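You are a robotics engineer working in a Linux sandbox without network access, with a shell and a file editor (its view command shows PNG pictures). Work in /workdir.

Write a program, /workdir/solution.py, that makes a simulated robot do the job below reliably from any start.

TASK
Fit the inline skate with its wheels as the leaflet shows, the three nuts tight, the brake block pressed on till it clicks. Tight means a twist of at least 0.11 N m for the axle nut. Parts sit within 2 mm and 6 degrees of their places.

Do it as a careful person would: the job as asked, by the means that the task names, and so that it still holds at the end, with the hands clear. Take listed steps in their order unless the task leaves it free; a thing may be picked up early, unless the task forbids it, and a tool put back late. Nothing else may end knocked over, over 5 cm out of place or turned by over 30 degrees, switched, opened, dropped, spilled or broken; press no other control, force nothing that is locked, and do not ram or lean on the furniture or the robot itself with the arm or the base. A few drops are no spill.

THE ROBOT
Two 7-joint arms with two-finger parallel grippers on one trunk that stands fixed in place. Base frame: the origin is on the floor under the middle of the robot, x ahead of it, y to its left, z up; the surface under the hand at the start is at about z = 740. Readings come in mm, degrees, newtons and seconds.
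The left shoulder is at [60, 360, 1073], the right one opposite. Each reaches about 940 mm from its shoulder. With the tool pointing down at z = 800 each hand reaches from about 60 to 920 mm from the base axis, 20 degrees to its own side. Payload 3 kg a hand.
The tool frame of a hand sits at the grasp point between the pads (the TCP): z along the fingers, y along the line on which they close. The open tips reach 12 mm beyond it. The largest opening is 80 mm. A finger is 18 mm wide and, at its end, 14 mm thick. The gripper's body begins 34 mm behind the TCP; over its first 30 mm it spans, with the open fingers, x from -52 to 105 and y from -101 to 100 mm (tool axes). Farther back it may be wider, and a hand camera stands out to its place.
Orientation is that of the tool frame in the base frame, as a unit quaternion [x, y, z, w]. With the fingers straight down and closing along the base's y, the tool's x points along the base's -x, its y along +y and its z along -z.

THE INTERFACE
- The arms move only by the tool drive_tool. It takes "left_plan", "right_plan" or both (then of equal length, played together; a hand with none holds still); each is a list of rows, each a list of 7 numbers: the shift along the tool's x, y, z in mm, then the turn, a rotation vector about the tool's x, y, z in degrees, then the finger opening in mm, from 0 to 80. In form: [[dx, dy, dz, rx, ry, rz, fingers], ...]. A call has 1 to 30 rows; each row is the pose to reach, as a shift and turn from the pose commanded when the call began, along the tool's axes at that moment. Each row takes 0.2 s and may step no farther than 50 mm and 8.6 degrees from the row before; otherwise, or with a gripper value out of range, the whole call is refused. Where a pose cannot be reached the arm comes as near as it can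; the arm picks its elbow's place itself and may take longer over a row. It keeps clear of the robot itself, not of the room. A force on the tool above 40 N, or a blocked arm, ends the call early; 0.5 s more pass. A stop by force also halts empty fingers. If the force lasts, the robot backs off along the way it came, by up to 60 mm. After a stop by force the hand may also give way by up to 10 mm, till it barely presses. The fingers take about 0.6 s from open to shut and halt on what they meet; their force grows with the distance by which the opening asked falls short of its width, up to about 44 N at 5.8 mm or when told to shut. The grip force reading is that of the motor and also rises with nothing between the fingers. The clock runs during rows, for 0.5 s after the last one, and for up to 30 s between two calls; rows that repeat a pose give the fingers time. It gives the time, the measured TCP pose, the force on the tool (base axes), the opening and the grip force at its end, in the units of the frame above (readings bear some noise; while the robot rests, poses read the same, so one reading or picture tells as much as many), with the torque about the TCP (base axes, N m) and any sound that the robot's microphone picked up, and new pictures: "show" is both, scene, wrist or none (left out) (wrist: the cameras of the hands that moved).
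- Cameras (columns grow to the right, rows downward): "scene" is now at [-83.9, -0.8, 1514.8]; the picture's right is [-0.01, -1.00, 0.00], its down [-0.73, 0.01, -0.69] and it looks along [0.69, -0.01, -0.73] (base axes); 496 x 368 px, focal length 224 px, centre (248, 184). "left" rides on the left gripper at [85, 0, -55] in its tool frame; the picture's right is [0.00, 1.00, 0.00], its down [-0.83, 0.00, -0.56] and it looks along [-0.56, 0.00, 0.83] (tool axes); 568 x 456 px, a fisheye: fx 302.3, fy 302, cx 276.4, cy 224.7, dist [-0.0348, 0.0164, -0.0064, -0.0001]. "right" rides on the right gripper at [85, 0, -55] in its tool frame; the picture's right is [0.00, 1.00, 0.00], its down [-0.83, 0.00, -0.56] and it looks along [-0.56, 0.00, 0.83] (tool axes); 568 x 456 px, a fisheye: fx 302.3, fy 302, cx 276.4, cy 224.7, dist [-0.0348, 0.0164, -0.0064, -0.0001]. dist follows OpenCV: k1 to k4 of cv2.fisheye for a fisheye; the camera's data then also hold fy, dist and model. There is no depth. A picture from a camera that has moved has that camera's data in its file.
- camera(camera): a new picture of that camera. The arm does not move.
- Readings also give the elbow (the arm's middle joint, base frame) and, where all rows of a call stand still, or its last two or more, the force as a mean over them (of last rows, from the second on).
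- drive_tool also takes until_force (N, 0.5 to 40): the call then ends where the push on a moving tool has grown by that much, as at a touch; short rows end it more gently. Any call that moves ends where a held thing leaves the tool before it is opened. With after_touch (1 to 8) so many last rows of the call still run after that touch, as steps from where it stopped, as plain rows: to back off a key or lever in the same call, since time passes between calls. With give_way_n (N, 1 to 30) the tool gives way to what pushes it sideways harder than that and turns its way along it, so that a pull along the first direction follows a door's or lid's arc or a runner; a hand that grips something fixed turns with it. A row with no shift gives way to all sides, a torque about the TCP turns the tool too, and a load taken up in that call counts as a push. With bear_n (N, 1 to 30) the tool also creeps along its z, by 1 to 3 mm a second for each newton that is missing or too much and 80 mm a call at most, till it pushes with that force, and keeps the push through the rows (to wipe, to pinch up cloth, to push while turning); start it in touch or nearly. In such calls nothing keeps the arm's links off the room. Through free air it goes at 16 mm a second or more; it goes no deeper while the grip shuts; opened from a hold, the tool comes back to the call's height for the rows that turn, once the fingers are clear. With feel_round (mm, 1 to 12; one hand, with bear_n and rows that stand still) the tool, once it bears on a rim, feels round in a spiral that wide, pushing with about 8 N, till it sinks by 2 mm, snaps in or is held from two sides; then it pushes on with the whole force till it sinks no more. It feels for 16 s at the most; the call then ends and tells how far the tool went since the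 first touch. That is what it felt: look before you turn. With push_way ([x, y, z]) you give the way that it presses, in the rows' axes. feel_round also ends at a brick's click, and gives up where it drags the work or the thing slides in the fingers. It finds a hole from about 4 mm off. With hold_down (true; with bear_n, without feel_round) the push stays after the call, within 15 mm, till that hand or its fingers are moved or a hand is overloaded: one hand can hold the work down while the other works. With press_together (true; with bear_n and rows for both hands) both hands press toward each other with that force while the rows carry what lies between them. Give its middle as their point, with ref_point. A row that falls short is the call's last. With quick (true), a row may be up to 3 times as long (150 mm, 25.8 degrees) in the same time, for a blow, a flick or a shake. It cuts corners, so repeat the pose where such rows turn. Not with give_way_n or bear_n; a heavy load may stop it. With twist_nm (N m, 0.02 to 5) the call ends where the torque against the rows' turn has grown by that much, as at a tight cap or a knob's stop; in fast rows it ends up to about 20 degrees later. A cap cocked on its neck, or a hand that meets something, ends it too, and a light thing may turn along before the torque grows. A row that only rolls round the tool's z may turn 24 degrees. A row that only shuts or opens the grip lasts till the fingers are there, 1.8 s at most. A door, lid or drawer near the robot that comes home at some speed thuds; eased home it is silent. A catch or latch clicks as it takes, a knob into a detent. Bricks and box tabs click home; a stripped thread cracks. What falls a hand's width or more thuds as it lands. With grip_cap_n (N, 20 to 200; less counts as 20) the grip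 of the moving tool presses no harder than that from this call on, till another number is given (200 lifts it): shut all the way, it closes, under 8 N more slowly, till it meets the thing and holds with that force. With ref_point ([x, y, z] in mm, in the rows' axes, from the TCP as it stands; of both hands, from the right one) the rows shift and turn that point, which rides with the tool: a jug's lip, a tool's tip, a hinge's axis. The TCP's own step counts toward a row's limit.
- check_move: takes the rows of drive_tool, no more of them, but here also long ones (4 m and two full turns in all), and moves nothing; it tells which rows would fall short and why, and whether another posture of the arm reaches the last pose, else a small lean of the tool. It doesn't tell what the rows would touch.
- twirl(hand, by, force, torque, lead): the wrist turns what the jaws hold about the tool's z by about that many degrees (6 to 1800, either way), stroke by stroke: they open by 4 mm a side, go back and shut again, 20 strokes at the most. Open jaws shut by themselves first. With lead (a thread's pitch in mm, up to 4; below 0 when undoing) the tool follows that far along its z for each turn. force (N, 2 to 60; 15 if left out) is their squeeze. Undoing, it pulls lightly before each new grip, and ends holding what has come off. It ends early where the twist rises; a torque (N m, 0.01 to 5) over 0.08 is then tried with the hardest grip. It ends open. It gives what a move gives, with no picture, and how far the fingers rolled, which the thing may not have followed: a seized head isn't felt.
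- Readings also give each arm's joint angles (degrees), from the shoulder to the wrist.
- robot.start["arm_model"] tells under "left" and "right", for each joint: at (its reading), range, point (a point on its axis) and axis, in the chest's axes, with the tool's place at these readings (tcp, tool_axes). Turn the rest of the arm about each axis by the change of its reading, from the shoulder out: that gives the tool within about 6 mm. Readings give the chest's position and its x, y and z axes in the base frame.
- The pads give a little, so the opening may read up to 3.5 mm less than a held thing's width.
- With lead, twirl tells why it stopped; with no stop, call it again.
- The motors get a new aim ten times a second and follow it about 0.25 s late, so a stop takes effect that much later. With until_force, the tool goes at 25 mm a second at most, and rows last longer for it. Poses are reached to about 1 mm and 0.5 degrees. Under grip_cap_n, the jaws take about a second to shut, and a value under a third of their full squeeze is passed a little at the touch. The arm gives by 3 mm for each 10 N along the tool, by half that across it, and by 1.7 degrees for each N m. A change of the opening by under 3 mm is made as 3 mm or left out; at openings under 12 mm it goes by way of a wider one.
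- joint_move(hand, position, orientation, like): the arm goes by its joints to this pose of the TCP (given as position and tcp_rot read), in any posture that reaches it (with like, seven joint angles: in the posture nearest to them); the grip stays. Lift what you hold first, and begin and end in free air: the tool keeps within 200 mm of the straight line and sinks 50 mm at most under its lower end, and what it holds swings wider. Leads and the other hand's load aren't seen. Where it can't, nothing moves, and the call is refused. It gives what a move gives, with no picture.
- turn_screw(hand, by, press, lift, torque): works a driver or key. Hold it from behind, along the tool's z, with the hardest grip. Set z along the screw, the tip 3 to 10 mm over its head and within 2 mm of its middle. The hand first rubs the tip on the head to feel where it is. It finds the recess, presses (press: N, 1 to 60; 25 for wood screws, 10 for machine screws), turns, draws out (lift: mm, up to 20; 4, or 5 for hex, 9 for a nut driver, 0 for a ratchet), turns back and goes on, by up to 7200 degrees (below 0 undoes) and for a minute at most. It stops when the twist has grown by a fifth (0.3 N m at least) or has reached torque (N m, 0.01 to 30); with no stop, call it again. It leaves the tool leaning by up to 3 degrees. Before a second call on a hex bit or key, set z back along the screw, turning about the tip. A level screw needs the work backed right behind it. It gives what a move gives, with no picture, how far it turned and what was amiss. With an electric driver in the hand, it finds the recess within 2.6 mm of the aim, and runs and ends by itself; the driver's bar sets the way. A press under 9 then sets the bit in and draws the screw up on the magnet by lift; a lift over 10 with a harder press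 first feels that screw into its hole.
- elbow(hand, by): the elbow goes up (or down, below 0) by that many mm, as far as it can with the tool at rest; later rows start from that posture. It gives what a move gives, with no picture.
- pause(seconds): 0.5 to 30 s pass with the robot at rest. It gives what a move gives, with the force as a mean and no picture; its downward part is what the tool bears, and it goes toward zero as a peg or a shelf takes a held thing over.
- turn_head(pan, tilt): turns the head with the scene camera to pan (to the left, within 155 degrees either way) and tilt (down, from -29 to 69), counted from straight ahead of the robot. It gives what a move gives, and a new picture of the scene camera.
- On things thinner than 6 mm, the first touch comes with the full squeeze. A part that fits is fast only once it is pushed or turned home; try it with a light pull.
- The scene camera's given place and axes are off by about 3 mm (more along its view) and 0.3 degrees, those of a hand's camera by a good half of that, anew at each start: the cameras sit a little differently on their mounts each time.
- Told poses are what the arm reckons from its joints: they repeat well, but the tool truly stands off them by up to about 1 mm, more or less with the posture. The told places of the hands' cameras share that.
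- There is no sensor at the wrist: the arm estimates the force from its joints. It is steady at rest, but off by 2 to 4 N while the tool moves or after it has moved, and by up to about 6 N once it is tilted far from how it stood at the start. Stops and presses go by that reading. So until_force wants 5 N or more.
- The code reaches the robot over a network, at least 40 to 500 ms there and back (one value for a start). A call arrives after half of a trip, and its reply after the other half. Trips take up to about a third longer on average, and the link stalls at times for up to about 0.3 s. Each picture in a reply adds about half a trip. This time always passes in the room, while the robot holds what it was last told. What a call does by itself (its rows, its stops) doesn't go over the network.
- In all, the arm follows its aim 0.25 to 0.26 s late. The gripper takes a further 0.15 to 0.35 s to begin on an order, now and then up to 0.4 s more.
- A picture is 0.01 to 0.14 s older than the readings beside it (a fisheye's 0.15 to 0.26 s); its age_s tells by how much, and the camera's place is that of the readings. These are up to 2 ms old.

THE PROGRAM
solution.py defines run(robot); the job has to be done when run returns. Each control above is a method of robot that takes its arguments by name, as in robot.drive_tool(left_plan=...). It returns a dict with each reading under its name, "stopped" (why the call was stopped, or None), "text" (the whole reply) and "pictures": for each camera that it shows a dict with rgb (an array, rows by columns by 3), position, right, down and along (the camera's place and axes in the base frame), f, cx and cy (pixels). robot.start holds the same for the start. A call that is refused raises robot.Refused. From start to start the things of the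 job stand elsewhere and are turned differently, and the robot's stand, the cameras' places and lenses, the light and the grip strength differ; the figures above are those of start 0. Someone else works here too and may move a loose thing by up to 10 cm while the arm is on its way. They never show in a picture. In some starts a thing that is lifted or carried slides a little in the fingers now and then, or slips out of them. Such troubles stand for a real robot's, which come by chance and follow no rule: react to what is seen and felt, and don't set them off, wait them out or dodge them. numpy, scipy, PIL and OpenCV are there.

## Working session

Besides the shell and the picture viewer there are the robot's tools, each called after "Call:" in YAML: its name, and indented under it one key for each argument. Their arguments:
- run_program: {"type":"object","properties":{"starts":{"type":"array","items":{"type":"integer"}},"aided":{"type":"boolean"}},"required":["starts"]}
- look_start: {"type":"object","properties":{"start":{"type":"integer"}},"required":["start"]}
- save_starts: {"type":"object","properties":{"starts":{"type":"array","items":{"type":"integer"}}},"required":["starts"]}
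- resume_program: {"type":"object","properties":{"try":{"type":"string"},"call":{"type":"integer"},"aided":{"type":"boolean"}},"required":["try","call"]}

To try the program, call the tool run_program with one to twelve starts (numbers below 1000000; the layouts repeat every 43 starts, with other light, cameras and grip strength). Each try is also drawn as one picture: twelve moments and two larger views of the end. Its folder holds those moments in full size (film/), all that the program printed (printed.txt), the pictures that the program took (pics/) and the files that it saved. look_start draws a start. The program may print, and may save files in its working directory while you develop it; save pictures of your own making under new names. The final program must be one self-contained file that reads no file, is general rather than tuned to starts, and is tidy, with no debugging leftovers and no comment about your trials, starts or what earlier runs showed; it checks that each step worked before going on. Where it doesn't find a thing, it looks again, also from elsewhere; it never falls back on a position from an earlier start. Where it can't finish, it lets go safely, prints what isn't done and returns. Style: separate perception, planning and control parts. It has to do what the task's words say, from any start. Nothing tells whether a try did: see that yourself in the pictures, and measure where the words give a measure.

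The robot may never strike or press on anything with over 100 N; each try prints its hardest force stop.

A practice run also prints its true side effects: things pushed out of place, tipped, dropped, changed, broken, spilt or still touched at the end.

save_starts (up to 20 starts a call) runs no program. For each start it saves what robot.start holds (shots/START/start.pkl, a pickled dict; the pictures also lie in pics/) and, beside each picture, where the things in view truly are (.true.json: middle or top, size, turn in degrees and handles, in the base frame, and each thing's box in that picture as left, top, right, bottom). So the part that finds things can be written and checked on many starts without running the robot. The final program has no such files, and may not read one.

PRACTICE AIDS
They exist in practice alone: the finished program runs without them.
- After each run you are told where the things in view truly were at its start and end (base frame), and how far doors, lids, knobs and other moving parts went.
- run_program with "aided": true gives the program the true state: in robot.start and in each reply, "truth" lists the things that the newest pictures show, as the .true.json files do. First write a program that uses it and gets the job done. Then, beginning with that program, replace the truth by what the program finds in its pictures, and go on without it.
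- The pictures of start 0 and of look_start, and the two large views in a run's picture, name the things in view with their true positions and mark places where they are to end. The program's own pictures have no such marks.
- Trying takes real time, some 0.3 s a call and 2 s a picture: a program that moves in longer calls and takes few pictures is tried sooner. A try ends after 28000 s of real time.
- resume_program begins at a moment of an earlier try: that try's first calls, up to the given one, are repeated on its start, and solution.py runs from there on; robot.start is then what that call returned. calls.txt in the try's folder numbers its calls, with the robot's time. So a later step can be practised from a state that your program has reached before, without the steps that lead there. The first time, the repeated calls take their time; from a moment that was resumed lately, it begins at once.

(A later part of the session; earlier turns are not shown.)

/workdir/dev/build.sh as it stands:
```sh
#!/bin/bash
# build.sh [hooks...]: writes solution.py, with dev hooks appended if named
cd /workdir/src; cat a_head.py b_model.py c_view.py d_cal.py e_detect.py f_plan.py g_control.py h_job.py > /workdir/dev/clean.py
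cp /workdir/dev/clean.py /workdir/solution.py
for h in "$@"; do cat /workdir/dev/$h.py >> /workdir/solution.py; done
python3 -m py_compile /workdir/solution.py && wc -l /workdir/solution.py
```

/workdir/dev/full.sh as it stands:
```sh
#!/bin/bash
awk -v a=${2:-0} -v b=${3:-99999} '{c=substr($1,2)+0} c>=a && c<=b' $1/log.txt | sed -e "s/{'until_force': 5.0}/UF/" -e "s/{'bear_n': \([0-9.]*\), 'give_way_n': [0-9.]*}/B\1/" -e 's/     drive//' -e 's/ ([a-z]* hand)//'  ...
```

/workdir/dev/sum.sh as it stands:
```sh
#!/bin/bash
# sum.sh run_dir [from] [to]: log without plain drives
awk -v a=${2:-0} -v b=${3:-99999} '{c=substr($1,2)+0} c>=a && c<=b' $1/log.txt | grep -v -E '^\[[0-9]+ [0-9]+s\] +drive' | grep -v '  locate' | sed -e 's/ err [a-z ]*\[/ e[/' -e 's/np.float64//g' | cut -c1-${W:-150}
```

Call:
run_program:
  starts: [432,433,435,437,438,440,445,447,449,452,455,458]
  aided: true

```text
start 432: the program ran to its end; ended at 2461 s after 1571 calls; force stops 1, the hardest at 67 N; side effects: none; picture: runs/043_start432/film.png
truly, at the start (base frame, mm): wheel bearing middle [545.0, 75.0, 763.0], turned -90.0 degrees; wheel bearing middle [605.0, 75.0, 763.0], turned -90.0 degrees; bearing spacer middle [665.0, 75.0, 765.0], turned -90.0 degrees; skate wheel middle [687.0, -328.0, 764.0], turned 50.0 degrees; axle washer middle [725.0, 75.0, 765.0], turned -90.0 degrees; wheel bearing middle [545.0, 140.0, 763.0], turned -90.0 degrees; wheel bearing middle [605.0, 140.0, 763.0], turned -90.0 degrees; bearing spacer middle [665.0, 140.0, 765.0], turned -90.0 degrees; skate wheel middle [728.0, -432.0, 764.0], turned 12.0 degrees; axle washer middle [725.0, 140.0, 765.0], turned -90.0 degrees; wheel bearing middle [545.0, 205.0, 763.0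], turned -90.0 degrees; wheel bearing middle [605.0, 205.0, 763.0], turned -90.0 degrees; bearing spacer middle [665.0, 205.0, 765.0], turned -90.0 degrees; skate wheel middle [787.0, -537.0, 764.0], turned -28.0 degrees; axle washer middle [725.0, 205.0, 765.0], turned -90.0 degrees; frame plate middle [545.0, -140.0, 764.0], turned -90.0 degrees
truly, at the end (base frame, mm): skate wheel middle [646.0, -69.0, 802.0], turned -45.0 degrees; axle washer middle [646.0, -69.0, 820.0], turned -45.0 degrees; skate wheel middle [646.0, -149.0, 802.0], turned 37.0 degrees; axle washer middle [646.0, -149.0, 820.0], turned -88.0 degrees; skate wheel middle [646.0, -229.0, 802.0], turned -28.0 degrees; axle washer middle [646.0, -229.0, 819.0], turned -112.0 degrees; frame plate middle [647.0, -148.0, 817.0], turned -90.0 degrees; axle nut middle [647.0, -229.0, 835.0], turned -177.0 degrees; axle nut middle [647.0, -69.0, 835.0], turned -38.0 degrees; axle nut middle [647.0, -149.0, 835.0], turned 135.0 degrees; brake block middle [642.0, -11.0, 803.0], turned -24.0 degrees
The skate is fitted.
calls 1571 robot time 2461.3 real min 64.2

start 433: the program ran to its end; ended at 3076 s after 1819 calls; force stops 2, the hardest at 68 N; side effects: none; picture: runs/043_start433/film.png
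truly, at the start (base frame, mm): wheel bearing middle [595.0, 175.0, 763.0], turned -90.0 degrees; wheel bearing middle [655.0, 175.0, 763.0], turned -90.0 degrees; bearing spacer middle [715.0, 175.0, 765.0], turned -90.0 degrees; skate wheel middle [700.0, -247.0, 764.0], turned 16.0 degrees; axle washer middle [775.0, 175.0, 765.0], turned -90.0 degrees; wheel bearing middle [595.0, 240.0, 763.0], turned -90.0 degrees; wheel bearing middle [655.0, 240.0, 763.0], turned -90.0 degrees; bearing spacer middle [715.0, 240.0, 765.0], turned -90.0 degrees; skate wheel middle [792.0, -422.0, 764.0], turned -117.0 degrees; axle washer middle [775.0, 240.0, 765.0], turned -90.0 degrees; wheel bearing middle [595.0, 305.0, 763.0], turned -90.0 degrees; wheel bearing middle [655.0, 305.0, 763.0], turned -90.0 degrees; bearing spacer middle [715.0, 305.0, 765.0], turned -90.0 degrees; skate wheel middle [681.0, -393.0, 764.0], turned -3.0 degrees; axle washer middle [775.0, 305.0, 765.0], turned -90.0 degrees; frame plate middle [595.0, -40.0, 764.0], turned -90.0 degrees
truly, at the end (base frame, mm): skate wheel middle [699.0, 31.0, 802.0], turned -31.0 degrees; axle washer middle [699.0, 31.0, 819.0], turned -46.0 degrees; wheel bearing middle [663.0, -130.0, 755.0], turned -89.0 degrees; skate wheel middle [698.0, -129.0, 802.0], turned -134.0 degrees; axle washer middle [699.0, -49.0, 819.0], turned -90.0 degrees; skate wheel middle [699.0, -50.0, 802.0], turned 1.0 degrees; axle washer middle [699.0, -129.0, 820.0], turned -117.0 degrees; frame plate middle [698.0, -49.0, 816.0], turned -90.0 degrees; axle nut middle [699.0, -49.0, 835.0], turned 74.0 degrees; axle nut middle [699.0, -129.0, 835.0], turned 180.0 degrees; axle nut middle [567.0, 110.0, 763.0], turned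 -32.0 degrees; brake block middle [695.0, 89.0, 803.0], turned -156.0 degrees
The skate is fitted.
calls 1819 robot time 3075.9 real min 74.8

start 435: the program ran to its end; ended at 2990 s after 1764 calls; force stops 0; side effects: none; picture: runs/043_start435/film.png
truly, at the start (base frame, mm): wheel bearing middle [595.0, 225.0, 763.0], turned -90.0 degrees; wheel bearing middle [655.0, 225.0, 763.0], turned -90.0 degrees; bearing spacer middle [715.0, 225.0, 765.0], turned -90.0 degrees; skate wheel middle [556.0, -231.0, 764.0], turned 90.0 degrees; axle washer middle [775.0, 225.0, 765.0], turned -90.0 degrees; wheel bearing middle [595.0, 290.0, 763.0], turned -90.0 degrees; wheel bearing middle [655.0, 290.0, 763.0], turned -90.0 degrees; bearing spacer middle [715.0, 290.0, 765.0], turned -90.0 degrees; skate wheel middle [802.0, -300.0, 764.0], turned -112.0 degrees; axle washer middle [775.0, 290.0, 765.0], turned -90.0 degrees; wheel bearing middle [595.0, 355.0, 763.0], turned -90.0 degrees; wheel bearing middle [655.0, 355.0, 763.0], turned -90.0 degrees; bearing spacer middle [715.0, 355.0, 765.0], turned -90.0 degrees; skate wheel middle [704.0, -394.0, 764.0], turned -175.0 degrees; axle washer middle [775.0, 355.0, 765.0], turned -90.0 degrees; frame plate middle [595.0, 10.0, 764.0], turned -90.0 degrees
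truly, at the end (base frame, mm): wheel bearing middle [697.0, 80.0, 794.0], turned -61.0 degrees; bearing spacer middle [697.0, 80.0, 802.0], turned -142.0 degrees; skate wheel middle [697.0, -1.0, 802.0], turned 89.0 degrees; axle washer middle [697.0, 79.0, 820.0], turned -46.0 degrees; skate wheel middle [696.0, -80.0, 802.0], turned -110.0 degrees; axle washer middle [697.0, -1.0, 820.0], turned -93.0 degrees; skate wheel middle [643.0, -54.0, 764.0], turned -166.0 degrees; axle washer middle [697.0, -81.0, 820.0], turned -113.0 degrees; frame plate middle [696.0, -1.0, 817.0], turned -90.0 degrees; axle nut middle [698.0, 80.0, 835.0], turned 95.0 degrees; axle nut middle [697.0, -80.0, 835.0], turned -83.0 degrees; axle nut middle [653.0, 2.0, 760.0], turned 162.0 degrees; brake block middle [693.0, 138.0, 803.0], turned 44.0 degrees
The skate is fitted.
calls 1764 robot time 2989.8 real min 77.6

start 437: the program ran to its end; ended at 2580 s after 1752 calls; force stops 1, the hardest at 40 N; side effects: none; picture: runs/043_start437/film.png
truly, at the start (base frame, mm): wheel bearing middle [645.0, 175.0, 763.0], turned -90.0 degrees; wheel bearing middle [705.0, 175.0, 763.0], turned -90.0 degrees; bearing spacer middle [765.0, 175.0, 765.0], turned -90.0 degrees; skate wheel middle [771.0, -254.0, 764.0], turned 29.0 degrees; axle washer middle [825.0, 175.0, 765.0], turned -90.0 degrees; wheel bearing middle [645.0, 240.0, 763.0], turned -90.0 degrees; wheel bearing middle [705.0, 240.0, 763.0], turned -90.0 degrees; bearing spacer middle [765.0, 240.0, 765.0], turned -90.0 degrees; skate wheel middle [818.0, -345.0, 764.0], turned -85.0 degrees; axle washer middle [825.0, 240.0, 765.0], turned -90.0 degrees; wheel bearing middle [645.0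, 305.0, 763.0], turned -90.0 degrees; wheel bearing middle [705.0, 305.0, 763.0], turned -90.0 degrees; bearing spacer middle [765.0, 305.0, 765.0], turned -90.0 degrees; skate wheel middle [805.0, -435.0, 764.0], turned -90.0 degrees; axle washer middle [825.0, 305.0, 765.0], turned -90.0 degrees; frame plate middle [645.0, -40.0, 764.0], turned -90.0 degrees
truly, at the end (base frame, mm): skate wheel middle [748.0, 33.0, 802.0], turned 53.0 degrees; axle washer middle [748.0, 33.0, 819.0], turned -1.0 degrees; wheel bearing middle [697.0, -185.0, 762.0], turned -93.0 degrees; skate wheel middle [747.0, -126.0, 802.0], turned -83.0 degrees; axle washer middle [747.0, -47.0, 820.0], turned -92.0 degrees; skate wheel middle [747.0, -46.0, 802.0], turned -80.0 degrees; axle washer middle [747.0, -127.0, 821.0], turned -113.0 degrees; frame plate middle [747.0, -47.0, 817.0], turned -90.0 degrees; axle nut middle [748.0, 33.0, 835.0], turned 176.0 degrees; axle nut middle [748.0, -47.0, 835.0], turned 87.0 degrees; axle nut middle [747.0, -127.0, 835.0], turned -126.0 degrees; brake block middle [744.0, 91.0, 803.0], turned -94.0 degrees
The skate is fitted.
calls 1752 robot time 2579.9 real min 65.4

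start 438: the program ran to its end; ended at 1773 s after 1156 calls; force stops 0; side effects: skate wheel is still touched; picture: runs/043_start438/film.png
truly, at the start (base frame, mm): wheel bearing middle [495.0, 125.0, 763.0], turned -90.0 degrees; wheel bearing middle [555.0, 125.0, 763.0], turned -90.0 degrees; bearing spacer middle [615.0, 125.0, 765.0], turned -90.0 degrees; skate wheel middle [775.0, -303.0, 764.0], turned -20.0 degrees; axle washer middle [675.0, 125.0, 765.0], turned -90.0 degrees; wheel bearing middle [495.0, 190.0, 763.0], turned -90.0 degrees; wheel bearing middle [555.0, 190.0, 763.0], turned -90.0 degrees; bearing spacer middle [615.0, 190.0, 765.0], turned -90.0 degrees; skate wheel middle [682.0, -370.0, 764.0], turned 16.0 degrees; axle washer middle [675.0, 190.0, 765.0], turned -90.0 degrees; wheel bearing middle [495.0, 255.0, 763.0], turned -90.0 degrees; wheel bearing middle [555.0, 255.0, 763.0], turned -90.0 degrees; bearing spacer middle [615.0, 255.0, 765.0], turned -90.0 degrees; skate wheel middle [526.0, -487.0, 764.0], turned 68.0 degrees; axle washer middle [675.0, 255.0, 765.0], turned -90.0 degrees; frame plate middle [495.0, -90.0, 764.0], turned -90.0 degrees
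truly, at the end (base frame, mm): wheel bearing middle [595.0, -181.0, 794.0], turned -76.0 degrees; wheel bearing middle [555.0, 125.0, 763.0], turned -90.0 degrees; bearing spacer middle [551.0, -21.0, 757.0], turned -45.0 degrees; skate wheel middle [775.0, -303.0, 764.0], turned -20.0 degrees; axle washer middle [675.0, 125.0, 765.0], turned -90.0 degrees; wheel bearing middle [596.0, -100.0, 810.0], turned -86.0 degrees; wheel bearing middle [555.0, 190.0, 763.0], turned -90.0 degrees; bearing spacer middle [596.0, -20.0, 803.0], turned -90.0 degrees; skate wheel middle [590.0, -100.0, 871.0], turned 168.0 degrees; axle washer middle [675.0, 190.0, 765.0], turned -90.0 degrees; wheel bearing middle [595.0, -100.0, 803.0], turned -88.0 degrees; wheel bearing middle [595.0, -20.0, 794.0], turned -120.0 degrees; bearing spacer middle [595.0, -180.0, 803.0], turned -113.0 degrees; skate wheel middle [527.0, -487.0, 764.0], turned 68.0 degrees; axle washer middle [675.0, 255.0, 765.0], turned -90.0 degrees; frame plate middle [495.0, -89.0, 764.0], turned -90.0 degrees
CRASH 44, in shoulder_of
    return SHOULDER * vec(1, SIDES[side], 1)
                             ~~~~~^^^^^^
KeyError: None

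calls 1156 robot time 1772.7 real min 59.1

start 440: the program ran to its end; ended at 3112 s after 1931 calls; force stops 2, the hardest at 40 N; side effects: none; picture: runs/043_start440/film.png
truly, at the start (base frame, mm): wheel bearing middle [595.0, 125.0, 763.0], turned -90.0 degrees; wheel bearing middle [655.0, 125.0, 763.0], turned -90.0 degrees; bearing spacer middle [715.0, 125.0, 765.0], turned -90.0 degrees; skate wheel middle [874.0, -294.0, 764.0], turned 25.0 degrees; axle washer middle [775.0, 125.0, 765.0], turned -90.0 degrees; wheel bearing middle [595.0, 190.0, 763.0], turned -90.0 degrees; wheel bearing middle [655.0, 190.0, 763.0], turned -90.0 degrees; bearing spacer middle [715.0, 190.0, 765.0], turned -90.0 degrees; skate wheel middle [843.0, -424.0, 764.0], turned -140.0 degrees; axle washer middle [775.0, 190.0, 765.0], turned -90.0 degrees; wheel bearing middle [595.0, 255.0, 763.0], turned -90.0 degrees; wheel bearing middle [655.0, 255.0, 763.0], turned -90.0 degrees; bearing spacer middle [715.0, 255.0, 765.0], turned -90.0 degrees; skate wheel middle [690.0, -436.0, 764.0], turned -82.0 degrees; axle washer middle [775.0, 255.0, 765.0], turned -90.0 degrees; frame plate middle [595.0, -90.0, 764.0], turned -90.0 degrees
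truly, at the end (base frame, mm): skate wheel middle [699.0, -20.0, 802.0], turned -5.0 degrees; axle washer middle [699.0, -20.0, 819.0], turned -133.0 degrees; wheel bearing middle [649.0, -80.0, 755.0], turned -87.0 degrees; skate wheel middle [698.0, -180.0, 802.0], turned -126.0 degrees; axle washer middle [699.0, -99.0, 819.0], turned -70.0 degrees; wheel bearing middle [646.0, -107.0, 755.0], turned -70.0 degrees; skate wheel middle [698.0, -100.0, 802.0], turned -23.0 degrees; axle washer middle [699.0, -179.0, 820.0], turned -160.0 degrees; frame plate middle [698.0, -100.0, 816.0], turned -90.0 degrees; axle nut middle [699.0, -100.0, 835.0], turned -167.0 degrees; axle nut middle [699.0, -20.0, 835.0], turned -73.0 degrees; axle nut middle [699.0, -180.0, 835.0], turned 144.0 degrees; brake block middle [694.0, 38.0, 803.0], turned -16.0 degrees
The skate is fitted.
calls 1931 robot time 3111.9 real min 74.7

start 445: the program ran to its end; ended at 2237 s after 1564 calls; force stops 0; side effects: shirt basket tipped; kit shirt on the floor; shirt basket was pushed out of place; kit shirt was pushed out of place; picture: runs/043_start445/film.png
truly, at the start (base frame, mm): wheel bearing middle [545.0, 175.0, 763.0], turned -90.0 degrees; wheel bearing middle [605.0, 175.0, 763.0], turned -90.0 degrees; bearing spacer middle [665.0, 175.0, 765.0], turned -90.0 degrees; skate wheel middle [804.0, -215.0, 764.0], turned 179.0 degrees; axle washer middle [725.0, 175.0, 765.0], turned -90.0 degrees; wheel bearing middle [545.0, 240.0, 763.0], turned -90.0 degrees; wheel bearing middle [605.0, 240.0, 763.0], turned -90.0 degrees; bearing spacer middle [665.0, 240.0, 765.0], turned -90.0 degrees; skate wheel middle [618.0, -285.0, 764.0], turned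 10.0 degrees; axle washer middle [725.0, 240.0, 765.0], turned -90.0 degrees; wheel bearing middle [545.0, 305.0, 763.0], turned -90.0 degrees; wheel bearing middle [605.0, 305.0, 763.0], turned -90.0 degrees; bearing spacer middle [665.0, 305.0, 765.0], turned -90.0 degrees; skate wheel middle [535.0, -457.0, 764.0], turned -155.0 degrees; axle washer middle [725.0, 305.0, 765.0], turned -90.0 degrees; frame plate middle [545.0, -40.0, 764.0], turned -90.0 degrees
truly, at the end (base frame, mm): skate wheel middle [658.0, 164.0, 802.0], turned 178.0 degrees; axle washer middle [660.0, 244.0, 820.0], turned -69.0 degrees; skate wheel middle [660.0, 244.0, 802.0], turned 10.0 degrees; axle washer middle [658.0, 164.0, 819.0], turned -94.0 degrees; skate wheel middle [656.0, 84.0, 802.0], turned -153.0 degrees; axle washer middle [656.0, 84.0, 819.0], turned -96.0 degrees; frame plate middle [658.0, 163.0, 816.0], turned -92.0 degrees; axle nut middle [661.0, 244.0, 835.0], turned -145.0 degrees; axle nut middle [659.0, 164.0, 835.0], turned -146.0 degrees; axle nut middle [656.0, 84.0, 835.0], turned 93.0 degrees; brake block middle [589.0, 85.0, 764.0], turned 112.0 degrees
Stopped, as the right hand met something in its way.
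calls 1564 robot time 2237.4 real min 62.5

start 447: the program ran to its end; ended at 2750 s after 1631 calls; force stops 1, the hardest at 89 N; side effects: none; picture: runs/043_start447/film.png
truly, at the start (base frame, mm): wheel bearing middle [495.0, 175.0, 763.0], turned -90.0 degrees; wheel bearing middle [555.0, 175.0, 763.0], turned -90.0 degrees; bearing spacer middle [615.0, 175.0, 765.0], turned -90.0 degrees; skate wheel middle [655.0, -245.0, 764.0], turned -90.0 degrees; axle washer middle [675.0, 175.0, 765.0], turned -90.0 degrees; wheel bearing middle [495.0, 240.0, 763.0], turned -90.0 degrees; wheel bearing middle [555.0, 240.0, 763.0], turned -90.0 degrees; bearing spacer middle [615.0, 240.0, 765.0], turned -90.0 degrees; skate wheel middle [754.0, -392.0, 764.0], turned -4.0 degrees; axle washer middle [675.0, 240.0, 765.0], turned -90.0 degrees; wheel bearing middle [495.0, 305.0, 763.0], turned -90.0 degrees; wheel bearing middle [555.0, 305.0, 763.0], turned -90.0 degrees; bearing spacer middle [615.0, 305.0, 765.0], turned -90.0 degrees; skate wheel middle [567.0, -440.0, 764.0], turned 155.0 degrees; axle washer middle [675.0, 305.0, 765.0], turned -90.0 degrees; frame plate middle [495.0, -40.0, 764.0], turned -90.0 degrees
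truly, at the end (base frame, mm): skate wheel middle [597.0, 34.0, 802.0], turned -169.0 degrees; axle washer middle [597.0, 34.0, 819.0], turned -67.0 degrees; skate wheel middle [596.0, -126.0, 802.0], turned -5.0 degrees; axle washer middle [596.0, -45.0, 820.0], turned -67.0 degrees; bearing spacer middle [509.0, -41.0, 758.0], turned -73.0 degrees; skate wheel middle [597.0, -46.0, 802.0], turned 136.0 degrees; axle washer middle [597.0, -126.0, 820.0], turned -109.0 degrees; frame plate middle [597.0, -47.0, 817.0], turned -90.0 degrees; axle nut middle [597.0, 34.0, 835.0], turned 180.0 degrees; axle nut middle [597.0, -126.0, 835.0], turned 109.0 degrees; axle nut middle [597.0, -46.0, 835.0], turned 98.0 degrees; brake block middle [593.0, 92.0, 803.0], turned 153.0 degrees; blue football shirt middle [816.0, 500.0, 782.0], its own corners (two of the hem, then the upper outer ends) [[752.0, 508.0, 746.0], [831.0, 525.0, 745.0], [844.0, 427.0, 770.0], [761.0, 551.0, 745.0]], the middle of its top edge [908.0, 440.0, 746.0], 15% lying open
The skate is fitted.
calls 1631 robot time 2749.9 real min 64.0

start 449: the program ran to its end; ended at 2906 s after 1721 calls; force stops 2, the hardest at 40 N; side effects: none; picture: runs/043_start449/film.png
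truly, at the start (base frame, mm): wheel bearing middle [495.0, 125.0, 763.0], turned -90.0 degrees; wheel bearing middle [555.0, 125.0, 763.0], turned -90.0 degrees; bearing spacer middle [615.0, 125.0, 765.0], turned -90.0 degrees; skate wheel middle [486.0, -254.0, 764.0], turned -88.0 degrees; axle washer middle [675.0, 125.0, 765.0], turned -90.0 degrees; wheel bearing middle [495.0, 190.0, 763.0], turned -90.0 degrees; wheel bearing middle [555.0, 190.0, 763.0], turned -90.0 degrees; bearing spacer middle [615.0, 190.0, 765.0], turned -90.0 degrees; skate wheel middle [637.0, -372.0, 764.0], turned 87.0 degrees; axle washer middle [675.0, 190.0, 765.0], turned -90.0 degrees; wheel bearing middle [495.0, 255.0, 763.0], turned -90.0 degrees; wheel bearing middle [555.0, 255.0, 763.0], turned -90.0 degrees; bearing spacer middle [615.0, 255.0, 765.0], turned -90.0 degrees; skate wheel middle [650.0, -497.0, 764.0], turned -105.0 degrees; axle washer middle [675.0, 255.0, 765.0], turned -90.0 degrees; frame plate middle [495.0, -90.0, 764.0], turned -90.0 degrees
truly, at the end (base frame, mm): skate wheel middle [595.0, -102.0, 802.0], turned -73.0 degrees; axle washer middle [596.0, -181.0, 820.0], turned -66.0 degrees; skate wheel middle [595.0, -182.0, 802.0], turned 87.0 degrees; axle washer middle [560.0, -86.0, 753.0], turned -48.0 degrees; skate wheel middle [595.0, -22.0, 802.0], turned -103.0 degrees; axle washer middle [596.0, -101.0, 820.0], turned -67.0 degrees; frame plate middle [595.0, -101.0, 817.0], turned -90.0 degrees; axle nut middle [596.0, -182.0, 835.0], turned -24.0 degrees; axle nut middle [547.0, -216.0, 763.0], turned -53.0 degrees; axle nut middle [596.0, -102.0, 835.0], turned -171.0 degrees; brake block middle [591.0, 36.0, 803.0],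 turned -173.0 degrees; blue football shirt middle [816.0, 450.0, 782.0], its own corners (two of the hem, then the upper outer ends) [[752.0, 458.0, 746.0], [831.0, 475.0, 745.0], [844.0, 377.0, 770.0], [761.0, 501.0, 745.0]], the middle of its top edge [908.0, 390.0, 746.0], 15% lying open
The skate is fitted.
calls 1721 robot time 2906.1 real min 72.0

start 452: the program ran to its end; ended at 2358 s after 1598 calls; force stops 0; side effects: none; picture: runs/043_start452/film.png
truly, at the start (base frame, mm): wheel bearing middle [495.0, 125.0, 763.0], turned -90.0 degrees; wheel bearing middle [555.0, 125.0, 763.0], turned -90.0 degrees; bearing spacer middle [615.0, 125.0, 765.0], turned -90.0 degrees; skate wheel middle [778.0, -399.0, 764.0], turned -78.0 degrees; axle washer middle [675.0, 125.0, 765.0], turned -90.0 degrees; wheel bearing middle [495.0, 190.0, 763.0], turned -90.0 degrees; wheel bearing middle [555.0, 190.0, 763.0], turned -90.0 degrees; bearing spacer middle [615.0, 190.0, 765.0], turned -90.0 degrees; skate wheel middle [713.0, -495.0, 764.0], turned -133.0 degrees; axle washer middle [675.0, 190.0, 765.0], turned -90.0 degrees; wheel bearing middle [495.0, 255.0, 763.0], turned -90.0 degrees; wheel bearing middle [555.0, 255.0, 763.0], turned -90.0 degrees; bearing spacer middle [615.0, 255.0, 765.0], turned -90.0 degrees; skate wheel middle [613.0, -497.0, 764.0], turned 116.0 degrees; axle washer middle [675.0, 255.0, 765.0], turned -90.0 degrees; frame plate middle [495.0, -90.0, 764.0], turned -90.0 degrees
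truly, at the end (base frame, mm): skate wheel middle [596.0, -20.0, 802.0], turned -103.0 degrees; axle washer middle [596.0, -20.0, 820.0], turned -66.0 degrees; skate wheel middle [596.0, -180.0, 802.0], turned -133.0 degrees; axle washer middle [596.0, -100.0, 820.0], turned -88.0 degrees; skate wheel middle [596.0, -100.0, 802.0], turned 121.0 degrees; axle washer middle [596.0, -180.0, 820.0], turned -114.0 degrees; frame plate middle [596.0, -99.0, 817.0], turned -90.0 degrees; axle nut middle [596.0, -100.0, 835.0], turned -72.0 degrees; axle nut middle [596.0, -180.0, 835.0], turned 61.0 degrees; axle nut middle [596.0, -20.0, 835.0], turned -70.0 degrees; brake block middle [591.0, 38.0, 803.0], turned 53.0 degrees; blue football shirt middle [816.0, 450.0, 782.0], its own corners (two of the hem, then the upper outer ends) [[752.0, 458.0, 746.0], [831.0, 475.0, 745.0], [844.0, 377.0, 770.0], [761.0, 501.0, 745.0]], the middle of its top edge [908.0, 390.0, 746.0], 15% lying open
The skate is fitted.
calls 1598 robot time 2358.4 real min 64.0

start 455: the program ran to its end; ended at 3158 s after 1859 calls; force stops 0; side effects: none; picture: runs/043_start455/film.png
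truly, at the start (base frame, mm): wheel bearing middle [545.0, 125.0, 763.0], turned -90.0 degrees; wheel bearing middle [605.0, 125.0, 763.0], turned -90.0 degrees; bearing spacer middle [665.0, 125.0, 765.0], turned -90.0 degrees; skate wheel middle [502.0, -354.0, 764.0], turned 78.0 degrees; axle washer middle [725.0, 125.0, 765.0], turned -90.0 degrees; wheel bearing middle [545.0, 190.0, 763.0], turned -90.0 degrees; wheel bearing middle [605.0, 190.0, 763.0], turned -90.0 degrees; bearing spacer middle [665.0, 190.0, 765.0], turned -90.0 degrees; skate wheel middle [597.0, -496.0, 764.0], turned -73.0 degrees; axle washer middle [725.0, 190.0, 765.0], turned -90.0 degrees; wheel bearing middle [545.0, 255.0, 763.0], turned -90.0 degrees; wheel bearing middle [605.0, 255.0, 763.0], turned -90.0 degrees; bearing spacer middle [665.0, 255.0, 765.0], turned -90.0 degrees; skate wheel middle [760.0, -318.0, 764.0], turned -28.0 degrees; axle washer middle [725.0, 255.0, 765.0], turned -90.0 degrees; frame plate middle [545.0, -90.0, 764.0], turned -90.0 degrees
truly, at the end (base frame, mm): wheel bearing middle [647.0, -180.0, 811.0], turned -92.0 degrees; skate wheel middle [647.0, -100.0, 802.0], turned 94.0 degrees; axle washer middle [726.0, 125.0, 765.0], turned -90.0 degrees; wheel bearing middle [647.0, -20.0, 794.0], turned -89.0 degrees; wheel bearing middle [566.0, -9.0, 755.0], turned -52.0 degrees; bearing spacer middle [647.0, -20.0, 803.0], turned -85.0 degrees; skate wheel middle [647.0, -180.0, 802.0], turned -88.0 degrees; axle washer middle [726.0, 190.0, 765.0], turned -90.0 degrees; wheel bearing middle [647.0, -100.0, 811.0], turned -92.0 degrees; skate wheel middle [575.0, -46.0, 769.0], turned -38.0 degrees; axle washer middle [726.0, 255.0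, 765.0], turned -90.0 degrees; frame plate middle [509.0, -76.0, 754.0], turned -90.0 degrees; axle nut middle [523.0, -260.0, 760.0], turned -90.0 degrees; axle nut middle [641.0, -412.0, 760.0], turned 41.0 degrees; axle nut middle [759.0, -509.0, 760.0], turned 91.0 degrees; brake block middle [610.0, -363.0, 764.0], turned -7.0 degrees
Stopped, as no plate is to be found within reach.
calls 1859 robot time 3157.5 real min 66.2

start 458: the program ran to its end; ended at 2254 s after 1601 calls; force stops 0; side effects: none; picture: runs/043_start458/film.png
truly, at the start (base frame, mm): wheel bearing middle [545.0, 125.0, 763.0], turned -90.0 degrees; wheel bearing middle [605.0, 125.0, 763.0], turned -90.0 degrees; bearing spacer middle [665.0, 125.0, 765.0], turned -90.0 degrees; skate wheel middle [787.0, -300.0, 764.0], turned 119.0 degrees; axle washer middle [725.0, 125.0, 765.0], turned -90.0 degrees; wheel bearing middle [545.0, 190.0, 763.0], turned -90.0 degrees; wheel bearing middle [605.0, 190.0, 763.0], turned -90.0 degrees; bearing spacer middle [665.0, 190.0, 765.0], turned -90.0 degrees; skate wheel middle [668.0, -317.0, 764.0], turned -68.0 degrees; axle washer middle [725.0, 190.0, 765.0], turned -90.0 degrees; wheel bearing middle [545.0, 255.0, 763.0], turned -90.0 degrees; wheel bearing middle [605.0, 255.0, 763.0], turned -90.0 degrees; bearing spacer middle [665.0, 255.0, 765.0], turned -90.0 degrees; skate wheel middle [634.0, -405.0, 764.0], turned -6.0 degrees; axle washer middle [725.0, 255.0, 765.0], turned -90.0 degrees; frame plate middle [545.0, -90.0, 764.0], turned -90.0 degrees
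truly, at the end (base frame, mm): skate wheel middle [646.0, -190.0, 802.0], turned 120.0 degrees; axle washer middle [646.0, -31.0, 820.0], turned 158.0 degrees; skate wheel middle [646.0, -31.0, 802.0], turned -122.0 degrees; axle washer middle [646.0, -110.0, 820.0], turned -157.0 degrees; skate wheel middle [646.0, -110.0, 803.0], turned -29.0 degrees; axle washer middle [646.0, -190.0, 820.0], turned -114.0 degrees; frame plate middle [646.0, -111.0, 817.0], turned -90.0 degrees; axle nut middle [647.0, -110.0, 835.0], turned -125.0 degrees; axle nut middle [605.0, -224.0, 762.0], turned -71.0 degrees; axle nut middle [647.0, -190.0, 835.0], turned 110.0 degrees; brake block middle [642.0, 28.0, 803.0], turned -169.0 degrees
The skate is fitted.
calls 1601 robot time 2254.3 real min 58.4
```

```bash
cd /workdir; dev/sum.sh runs/043_start445 | tail -22 | sed -e 's/  */ /g' | cut -c1-150; dev/full.sh runs/043_start445 1548 1564 | sed -e 's/  */ /g' | cut -c1-170
```

```text
[1498 2146s] recognise nut views 3 [ 43.1 -111.9 7. ] tilt 0.0 sup 0.72 n 74 e[-0.1 -0.6 -0.7] tilt 0 
[1498 2146s] detect nut wanted 1: [([43.1, -111.9, 8.0], 0)] 
[1502 2149s] measure_post heel axle views 2 reach 4 sup 0.55 tip [102.3 70. 80.7] 
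[1507 2156s] recognise nut views 2 [ 42.7 -110.7 8. ] tilt 0.0 sup 0.71 n 105 e[-0.4 0.6 0.3] tilt 0 
[1515 2169s] check_load views 1 load [-0.16 0.24 10.24] tilt 0.0 yaw -0.1 w 20.5 e[ 0.8 0.6 -0.2] tilt 0 
[1515 2169s] pick nut right ok=True h-0 t18 open 36 exact False rel 18 cost 26.9 room 13.2 
[1515 2169s] plan_set_down [ -8.3 -110.2 17.7] h-0 t18 
[1521 2176s] TRUE 18 nut [ -5.8 -111.4 7.7] tilt 0
[1523 2177s] recognise nut views 2 [ -5. -110.7 7.6] tilt 0.0 sup 0.67 n 88 e[ 0.8 0.8 -0.1] tilt 0 
[1530 2187s] check_load views 1 load [-0.27 0.25 10.51] tilt 0.0 yaw 0.3 w 20.5 e[ 0.7 0.5 -0.2] tilt 0 
[1530 2187s] pick nut right ok=True h-0 t0 open 36 exact True rel 0 cost 0.1 room 24.9 
[1535 2195s] try_on nut ok=True height 2.1 (seat -4.7) 
[1536 2197s] ===== brake block brake stud real 61 min
[1540 2200s] measure_post brake stud views 2 reach 4 sup 0.57 tip [ 97.1 127.6 55.5] 
[1545 2207s] recognise brake block views 2 [ 229.2 -279.5 12.1] tilt 0.0 sup 0.65 n 108 e[0.6 0.2 0.4] tilt 0 
[1555 2220s] check_load views 1 load [-0.16 -0.83 13.88] tilt 0.1 yaw 0.0 w 31.1 e[ 0.4 -1.1 -0.2] tilt 0 
[1555 2220s] pick brake block right ok=True h-0 t0 open 48 exact True rel 0 cost 0.2 room 58.0 
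[1557 2225s] DROP 19 brake block brake stud short 213 moving
[1557 2225s] PRINT Trying again, as the test let it fall
[1560 2229s] TRUE 19 brake block [ 44.5 124.7 11.7] tilt 0
[1562 2232s] PRINT Stopped, as the right hand met something in its way.
[1564 2237s] PRINT Not done: brake block on the brake stud.
[1548 2211s] r 3 [ 772.9 -320.3 797.5] h-0.2 t0.1 w 48.6 F [ 1. -0. 0.] e10 
[1549 2212s] r 3 [ 772.8 -319.9 797.5] h-0.1 t0.0 w 48.6 F [ 1. -0. -0.] e10 
[1550 2213s] r 3 [ 771.7 -319.5 796.8] h-0.1 t0.0 w 48.6 F [1. 0. 0.] e10 
[1551 2214s] r 3 [ 772.6 -319.7 797.4] h-0.1 t0.1 w 48.6 F [1. 0. 1.] e10 
[1552 2217s] r 11 UF [ 772.3 -319.9 778.5] h-0.1 t0.1 w 48.6 F [ 1. -0. 1.] e11 
[1553 2218s] r 2 [ 772.3 -319.9 778.5] h-0.1 t0.1 w 31.3 F [ 1. -0. 1.] e11 
[1554 2220s] r 5 [ 772.3 -320.3 818.7] h-0.1 t0.2 w 31.1 F [ 1. -1. -1.] e11 
[1555 2220s] check_load views 1 load [-0.16 -0.83 13.88] tilt 0.1 yaw 0.0 w 31.1 err brake block [ 0.4 -1.1 -0.2] tilt 0 
[1555 2220s] pick brake block right ok=True h-0 t0 open 48 exact True rel 0 cost 0.2 room 58.0 
[1556 2223s] r 10 [ 579.1 -214.3 814.6] h-50.1 t0.1 w 31.1 F [ 0. -1. 1.] e3 
[1557 2225s] r 10 [587.4 87.5 804.5] h-51.2 t1.2 w 43.2 F [ 3. -6. 5.] e6 thud
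[1557 2225s] DROP 19 brake block brake stud short 213 moving
[1557 2225s] PRINT Trying again, as the test let it fall
[1558 2226s] r 3 [585.9 89. 865. ] h-50.2 t0.2 w 43.2 F [1. 0. 1.] e5 
[1559 2229s] r 9 [658.9 49.2 857.2] h-0.2 t0.4 w 40.2 F [ 0. -1. 1.] e12 
[1560 2229s] TRUE 19 brake block [ 44.5 124.7 11.7] tilt 0
[1561 2230s] r 2 [658.8 49.5 865.5] h-0.2 t0.3 w 40.2 F [ 1. -1. -0.] e12 
[1562 2232s] r 5 [660.3 126.1 855.6] h-0.0 t0.1 w 39.7 F [-3. -4. 7.] e14 
[1562 2232s] PRINT Stopped, as the right hand met something in its way.
[1563 2233s] r 2 [661.1 125.6 877.2] h-0.2 t0.3 w 40.2 F [ 0. -0. -0.] e14 
[1564 2237s] r 18 [ 429. -480. 1000.5] h-0.2 t0.2 w 79.9 F [ 2. -0. 1.] e2 
[1564 2237s] PRINT Not done: brake block on the brake stud.
```

```bash
cd /workdir && for s in 432 433 447 437 440 449; do echo "== $s"; grep -B1 'passed its limit' runs/043_start$s/log.txt | sed -e 's/  */ /g' -e 's/the force on the tool passed its limit/LIMIT/' | cut -c1-210; done; grep -c . runs/043_start447/calls.txt; grep -i -E '8[0-9](\.[0-9])? N|6[0-9](\.[0-9])? N' runs/043_start{447,432,433}/calls.txt | cut -c1-250
```

```text
== 432
[1519 2382s] drive r 9 [ 581.6 -315.3 810.6] h-49.9 t0.2 w 29.0 F [1. 1. 0.] e17 
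[1520 2384s] drive r 10 [ 585.3 -145.9 807.9] h-49.9 t0.6 w 29.0 F [-0. 2. 2.] e17 row 7 (right hand): LIMIT at 67 N (the readings are from after the stop); the commanded pose is now the measured one 
[1520 2384s] PRINT Trying again, as the right arm was stopped: stopped in row 7 (right hand): LIMIT at 67 N (the readings are from after the stop)
== 433
[1507 2356s] drive l 5 [617.6 114.1 826.1] h-0.1 t50.1 w 21.0 F [-1. 3. -0.] e6 
[1508 2359s] drive l 7 [593.9 109.8 781.3] h-0.2 t49.0 w 21.0 F [-3. 3. -1.] e9 row 7 (left hand): LIMIT at 68 N (the readings are from after the stop); the commanded pose is now the measured one 
[1508 2359s] PRINT Trying again, as the left arm was stopped: stopped in row 7 (left hand): LIMIT at 68 N (the readings are from after the stop); 
--
[1781 3008s] drive l 11 {'until_force': 5.0} [635.6 2.8 792. ] h15.3 t32.0 w 0.0 F [1. 1. 2.] e20 row 10 (left hand): TOUCH 
[1782 3010s] drive l 8 {'bear_n': 9.0, 'push_way': [0.5300159604096618, 0.0022558998979931855, 0.8479846653251896]} [640. 1.1 791.7] h15.2 t31.9 w 0.6 F [1. 0. 1.] e19 row 7 (left hand): LIMIT at 40 N (the read
[1782 3010s] PRINT Trying again, as the left arm was stopped: stopped in row 7 (left hand): LIMIT at 40 N (the readings are from after the stop); 
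== 447
[1562 2634s] drive r 9 [ 531.4 -214.6 813.8] h-49.8 t0.1 w 29.3 F [-1. -1. 0.] e8 
[1563 2636s] drive r 9 [535.2 -50. 805.8] h-50.1 t0.3 w 41.2 F [-1. 0. 1.] e10 row 7 (right hand): LIMIT at 89 N (the readings are from after the stop); the commanded pose is now the measured one 
[1563 2636s] PRINT Trying again, as the right arm was stopped: stopped in row 7 (right hand): LIMIT at 89 N (the readings are from after the stop)
== 437
[1698 2491s] drive l 9 [ 663.7 -157.9 810. ] h-50.2 t0.1 w 28.9 F [ 2. 1. -2.] e4 
[1699 2492s] drive l 9 [673.3 -50. 800.4] h-50.7 t0.9 w 41.0 F [ 3. 1. -1.] e3 row 6 (left hand): LIMIT at 40 N (the readings are from after the stop); the commanded pose is now the measured one 
[1699 2492s] PRINT Trying again, as the left arm was stopped: stopped in row 6 (left hand): LIMIT at 40 N (the readings are from after the stop); 
== 440
[872 1413s] drive r 11 {'until_force': 5.0} [ 630.8 -111.3 773.7] h0.1 t18.1 w 0.0 F [ 2. -2. 1.] e8 row 10 (right hand): TOUCH 
[873 1416s] drive r 8 {'bear_n': 9.0, 'push_way': [0.3090169943749477, 1.0842021724855044e-19, 0.9510565162951538]} [ 650.8 -111.6 766.8] h0.1 t17.8 w 0.0 F [ 2. -2. -0.] e8 row 8 (right hand): LIMIT at 40 N (t
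[873 1416s] PRINT Trying again, as the right arm was stopped: stopped in row 8 (right hand): LIMIT at 40 N (the readings are from after the stop)
--
[977 1589s] drive r 12 {'until_force': 5.0} [ 643.2 -103.1 774.3] h-0.1 t32.0 w 0.0 F [-1. -3. 9.] e4 row 10 (right hand): TOUCH 
[978 1591s] drive r 8 {'bear_n': 9.0, 'push_way': [0.5299192642332048, -1.0842021724855044e-19, 0.8480480961564261]} [ 642.7 -103.4 774.2] h-0.1 t32.0 w 10.0 F [ 2. -1. 2.] e5 row 3 (right hand): LIMIT at 40 N 
[978 1591s] PRINT Trying again, as the right arm was stopped: stopped in row 3 (right hand): LIMIT at 40 N (the readings are from after the stop)
== 449
[724 1112s] drive r 3 [ 528.8 -102.2 787.9] h-0.1 t18.1 w 0.0 F [ 0. 0. -2.] e6 
[725 1114s] drive r 11 {'until_force': 5.0} [ 528.3 -101.6 773.5] h-0.2 t17.9 w 0.0 F [-0. 0. -1.] e6 row 9 (right hand): LIMIT at 40 N (the readings are from after the stop); the commanded pose is now the meas
[726 1116s] drive r 8 {'bear_n': 9.0, 'push_way': [0.3081068762718845, -0.0006236981301050293, 0.9513515458518079]} [ 547.8 -103. 766.6] h-0.2 t17.9 w 0.0 F [-0. 0. -2.] e6 row 8 (right hand): LIMIT at 40 N (th
[726 1116s] PRINT Trying again, as the right arm was stopped: stopped in row 8 (right hand): LIMIT at 40 N (the readings are from after the stop)
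1631
```

View /workdir/runs/043_start445/film.png

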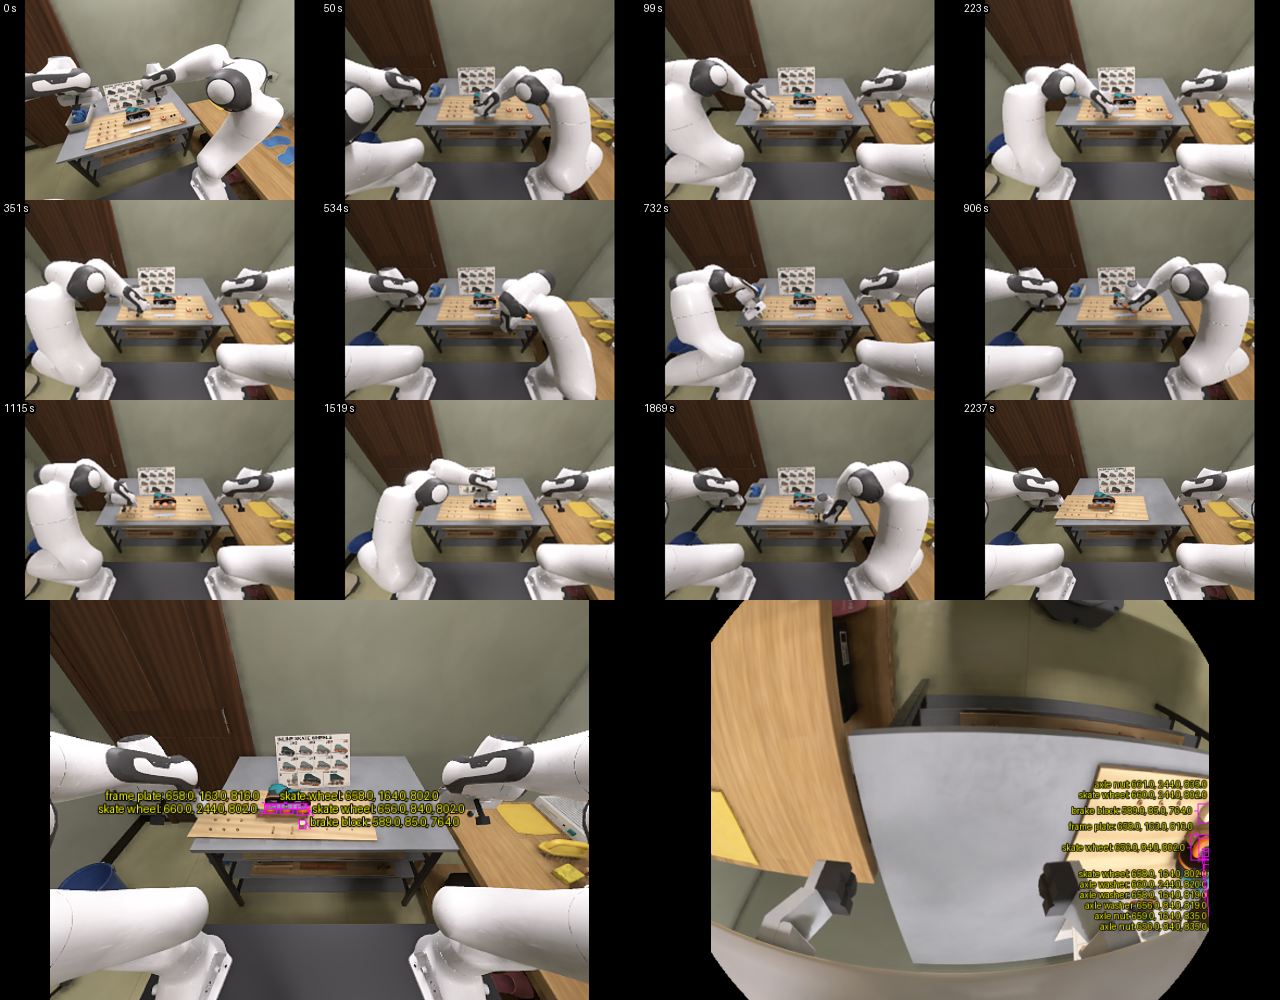

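```bash
cd /workdir && printf 'def run(robot):\n    robot.pause(seconds=0.5)\n' > solution.py; python3 dev/drops.py 043 2>&1 | cut -c1-400 | head -4; grep -h -E 'LEFT|FAIL' runs/043_*/log.txt | sed 's/^\[[^]]*\] //' | cut -c1-70 | sort | uniq -c | sort -rn | head -20; grep -c '\] DROP' runs/043_*/log.txt | cut -d: -f2 | tr '\n' ' '
```

```text
[(('brake block brake', False), 1), (('brake block brake', True), 6), (('lower b', False), 2), (('lower b', True), 34), (('nut', False), 13), (('nut', True), 15), (('spacer', False), 4), (('spacer', True), 31), (('upper b', False), 6), (('upper b', True), 24), (('washer', False), 2), (('washer', True), 27), (('wheel', False), 6), (('wheel', True), 27)]
ok: on post 1 slid 6
445 1557 brakeblockbrakestud 213 m [44,125,12] 0  
438 66 lowerbmiddle 39 m [101,-9,62] 15 F other
      4 LEFT bearing
      3 FAIL upper bearing heel axle no bearing is to be found within reach
      2 LEFT nut
      2 FAIL wheel heel axle no wheel is to be found within reach
      2 FAIL nut heel axle no nut is to be found within reach
      1 LEFT wheel
      1 LEFT washer
      1 LEFT spacer
      1 FAIL wheel middle axle the wheel on the middle axle stands 4.4 mm prou
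      1 FAIL wheel middle axle the middle axle is not to be seen
      1 FAIL washer heel axle no washer is to be found within reach
      1 FAIL upper bearing middle axle no bearing could be picked up
      1 FAIL upper bearing heel axle no bearing could be picked up
      1 FAIL spacer middle axle the spacer on the middle axle stands 8.9 mm pr
      1 FAIL spacer heel axle no spacer is to be found within reach
      1 FAIL plate middle axle no plate is to be found within reach
      1 FAIL nut middle axle no nut could be picked up
      1 FAIL nut heel axle no nut could be picked up
      1 FAIL lower bearing middle axle the lower bearing on the middle axle st
18 18 18 17 7 18 19 17 17 19 12 18 
```

Call:
resume_program:
  try: "043_start445"
  call: 1

```text
start 445: the program ran to its end; ended at 3 s after 1 calls; force stops 0; side effects: none; picture: runs/044_start445/film.png
truly, at the start (base frame, mm): wheel bearing middle [545.0, 175.0, 763.0], turned -90.0 degrees; wheel bearing middle [605.0, 175.0, 763.0], turned -90.0 degrees; bearing spacer middle [665.0, 175.0, 765.0], turned -90.0 degrees; skate wheel middle [804.0, -215.0, 764.0], turned 179.0 degrees; axle washer middle [725.0, 175.0, 765.0], turned -90.0 degrees; wheel bearing middle [545.0, 240.0, 763.0], turned -90.0 degrees; wheel bearing middle [605.0, 240.0, 763.0], turned -90.0 degrees; bearing spacer middle [665.0, 240.0, 765.0], turned -90.0 degrees; skate wheel middle [618.0, -285.0, 764.0], turned 10.0 degrees; axle washer middle [725.0, 240.0, 765.0], turned -90.0 degrees; wheel bearing middle [545.0, 305.0, 763.0], turned -90.0 degrees; wheel bearing middle [605.0, 305.0, 763.0], turned -90.0 degrees; bearing spacer middle [665.0, 305.0, 765.0], turned -90.0 degrees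; skate wheel middle [535.0, -457.0, 764.0], turned -155.0 degrees; axle washer middle [725.0, 305.0, 765.0], turned -90.0 degrees; frame plate middle [545.0, -40.0, 764.0], turned -90.0 degrees
truly, at the end (base frame, mm): wheel bearing middle [545.0, 175.0, 763.0], turned -90.0 degrees; wheel bearing middle [605.0, 175.0, 763.0], turned -90.0 degrees; bearing spacer middle [665.0, 175.0, 765.0], turned -90.0 degrees; skate wheel middle [804.0, -215.0, 764.0], turned 179.0 degrees; axle washer middle [725.0, 175.0, 765.0], turned -90.0 degrees; wheel bearing middle [545.0, 240.0, 763.0], turned -90.0 degrees; wheel bearing middle [605.0, 240.0, 763.0], turned -90.0 degrees; bearing spacer middle [665.0, 240.0, 765.0], turned -90.0 degrees; skate wheel middle [618.0, -285.0, 764.0], turned 10.0 degrees; axle washer middle [725.0, 240.0, 765.0], turned -90.0 degrees; wheel bearing middle [545.0, 305.0, 763.0], turned -90.0 degrees; wheel bearing middle [605.0, 305.0, 763.0], turned -90.0 degrees; bearing spacer middle [665.0, 305.0, 765.0], turned -90.0 degrees; skate wheel middle [535.0, -457.0, 764.0], turned -155.0 degrees; axle washer middle [725.0, 305.0, 765.0], turned -90.0 degrees; frame plate middle [545.0, -40.0, 764.0], turned -90.0 degrees
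```

```bash
cd /workdir && dev/build.sh
```

```text
1872 /workdir/solution.py
```

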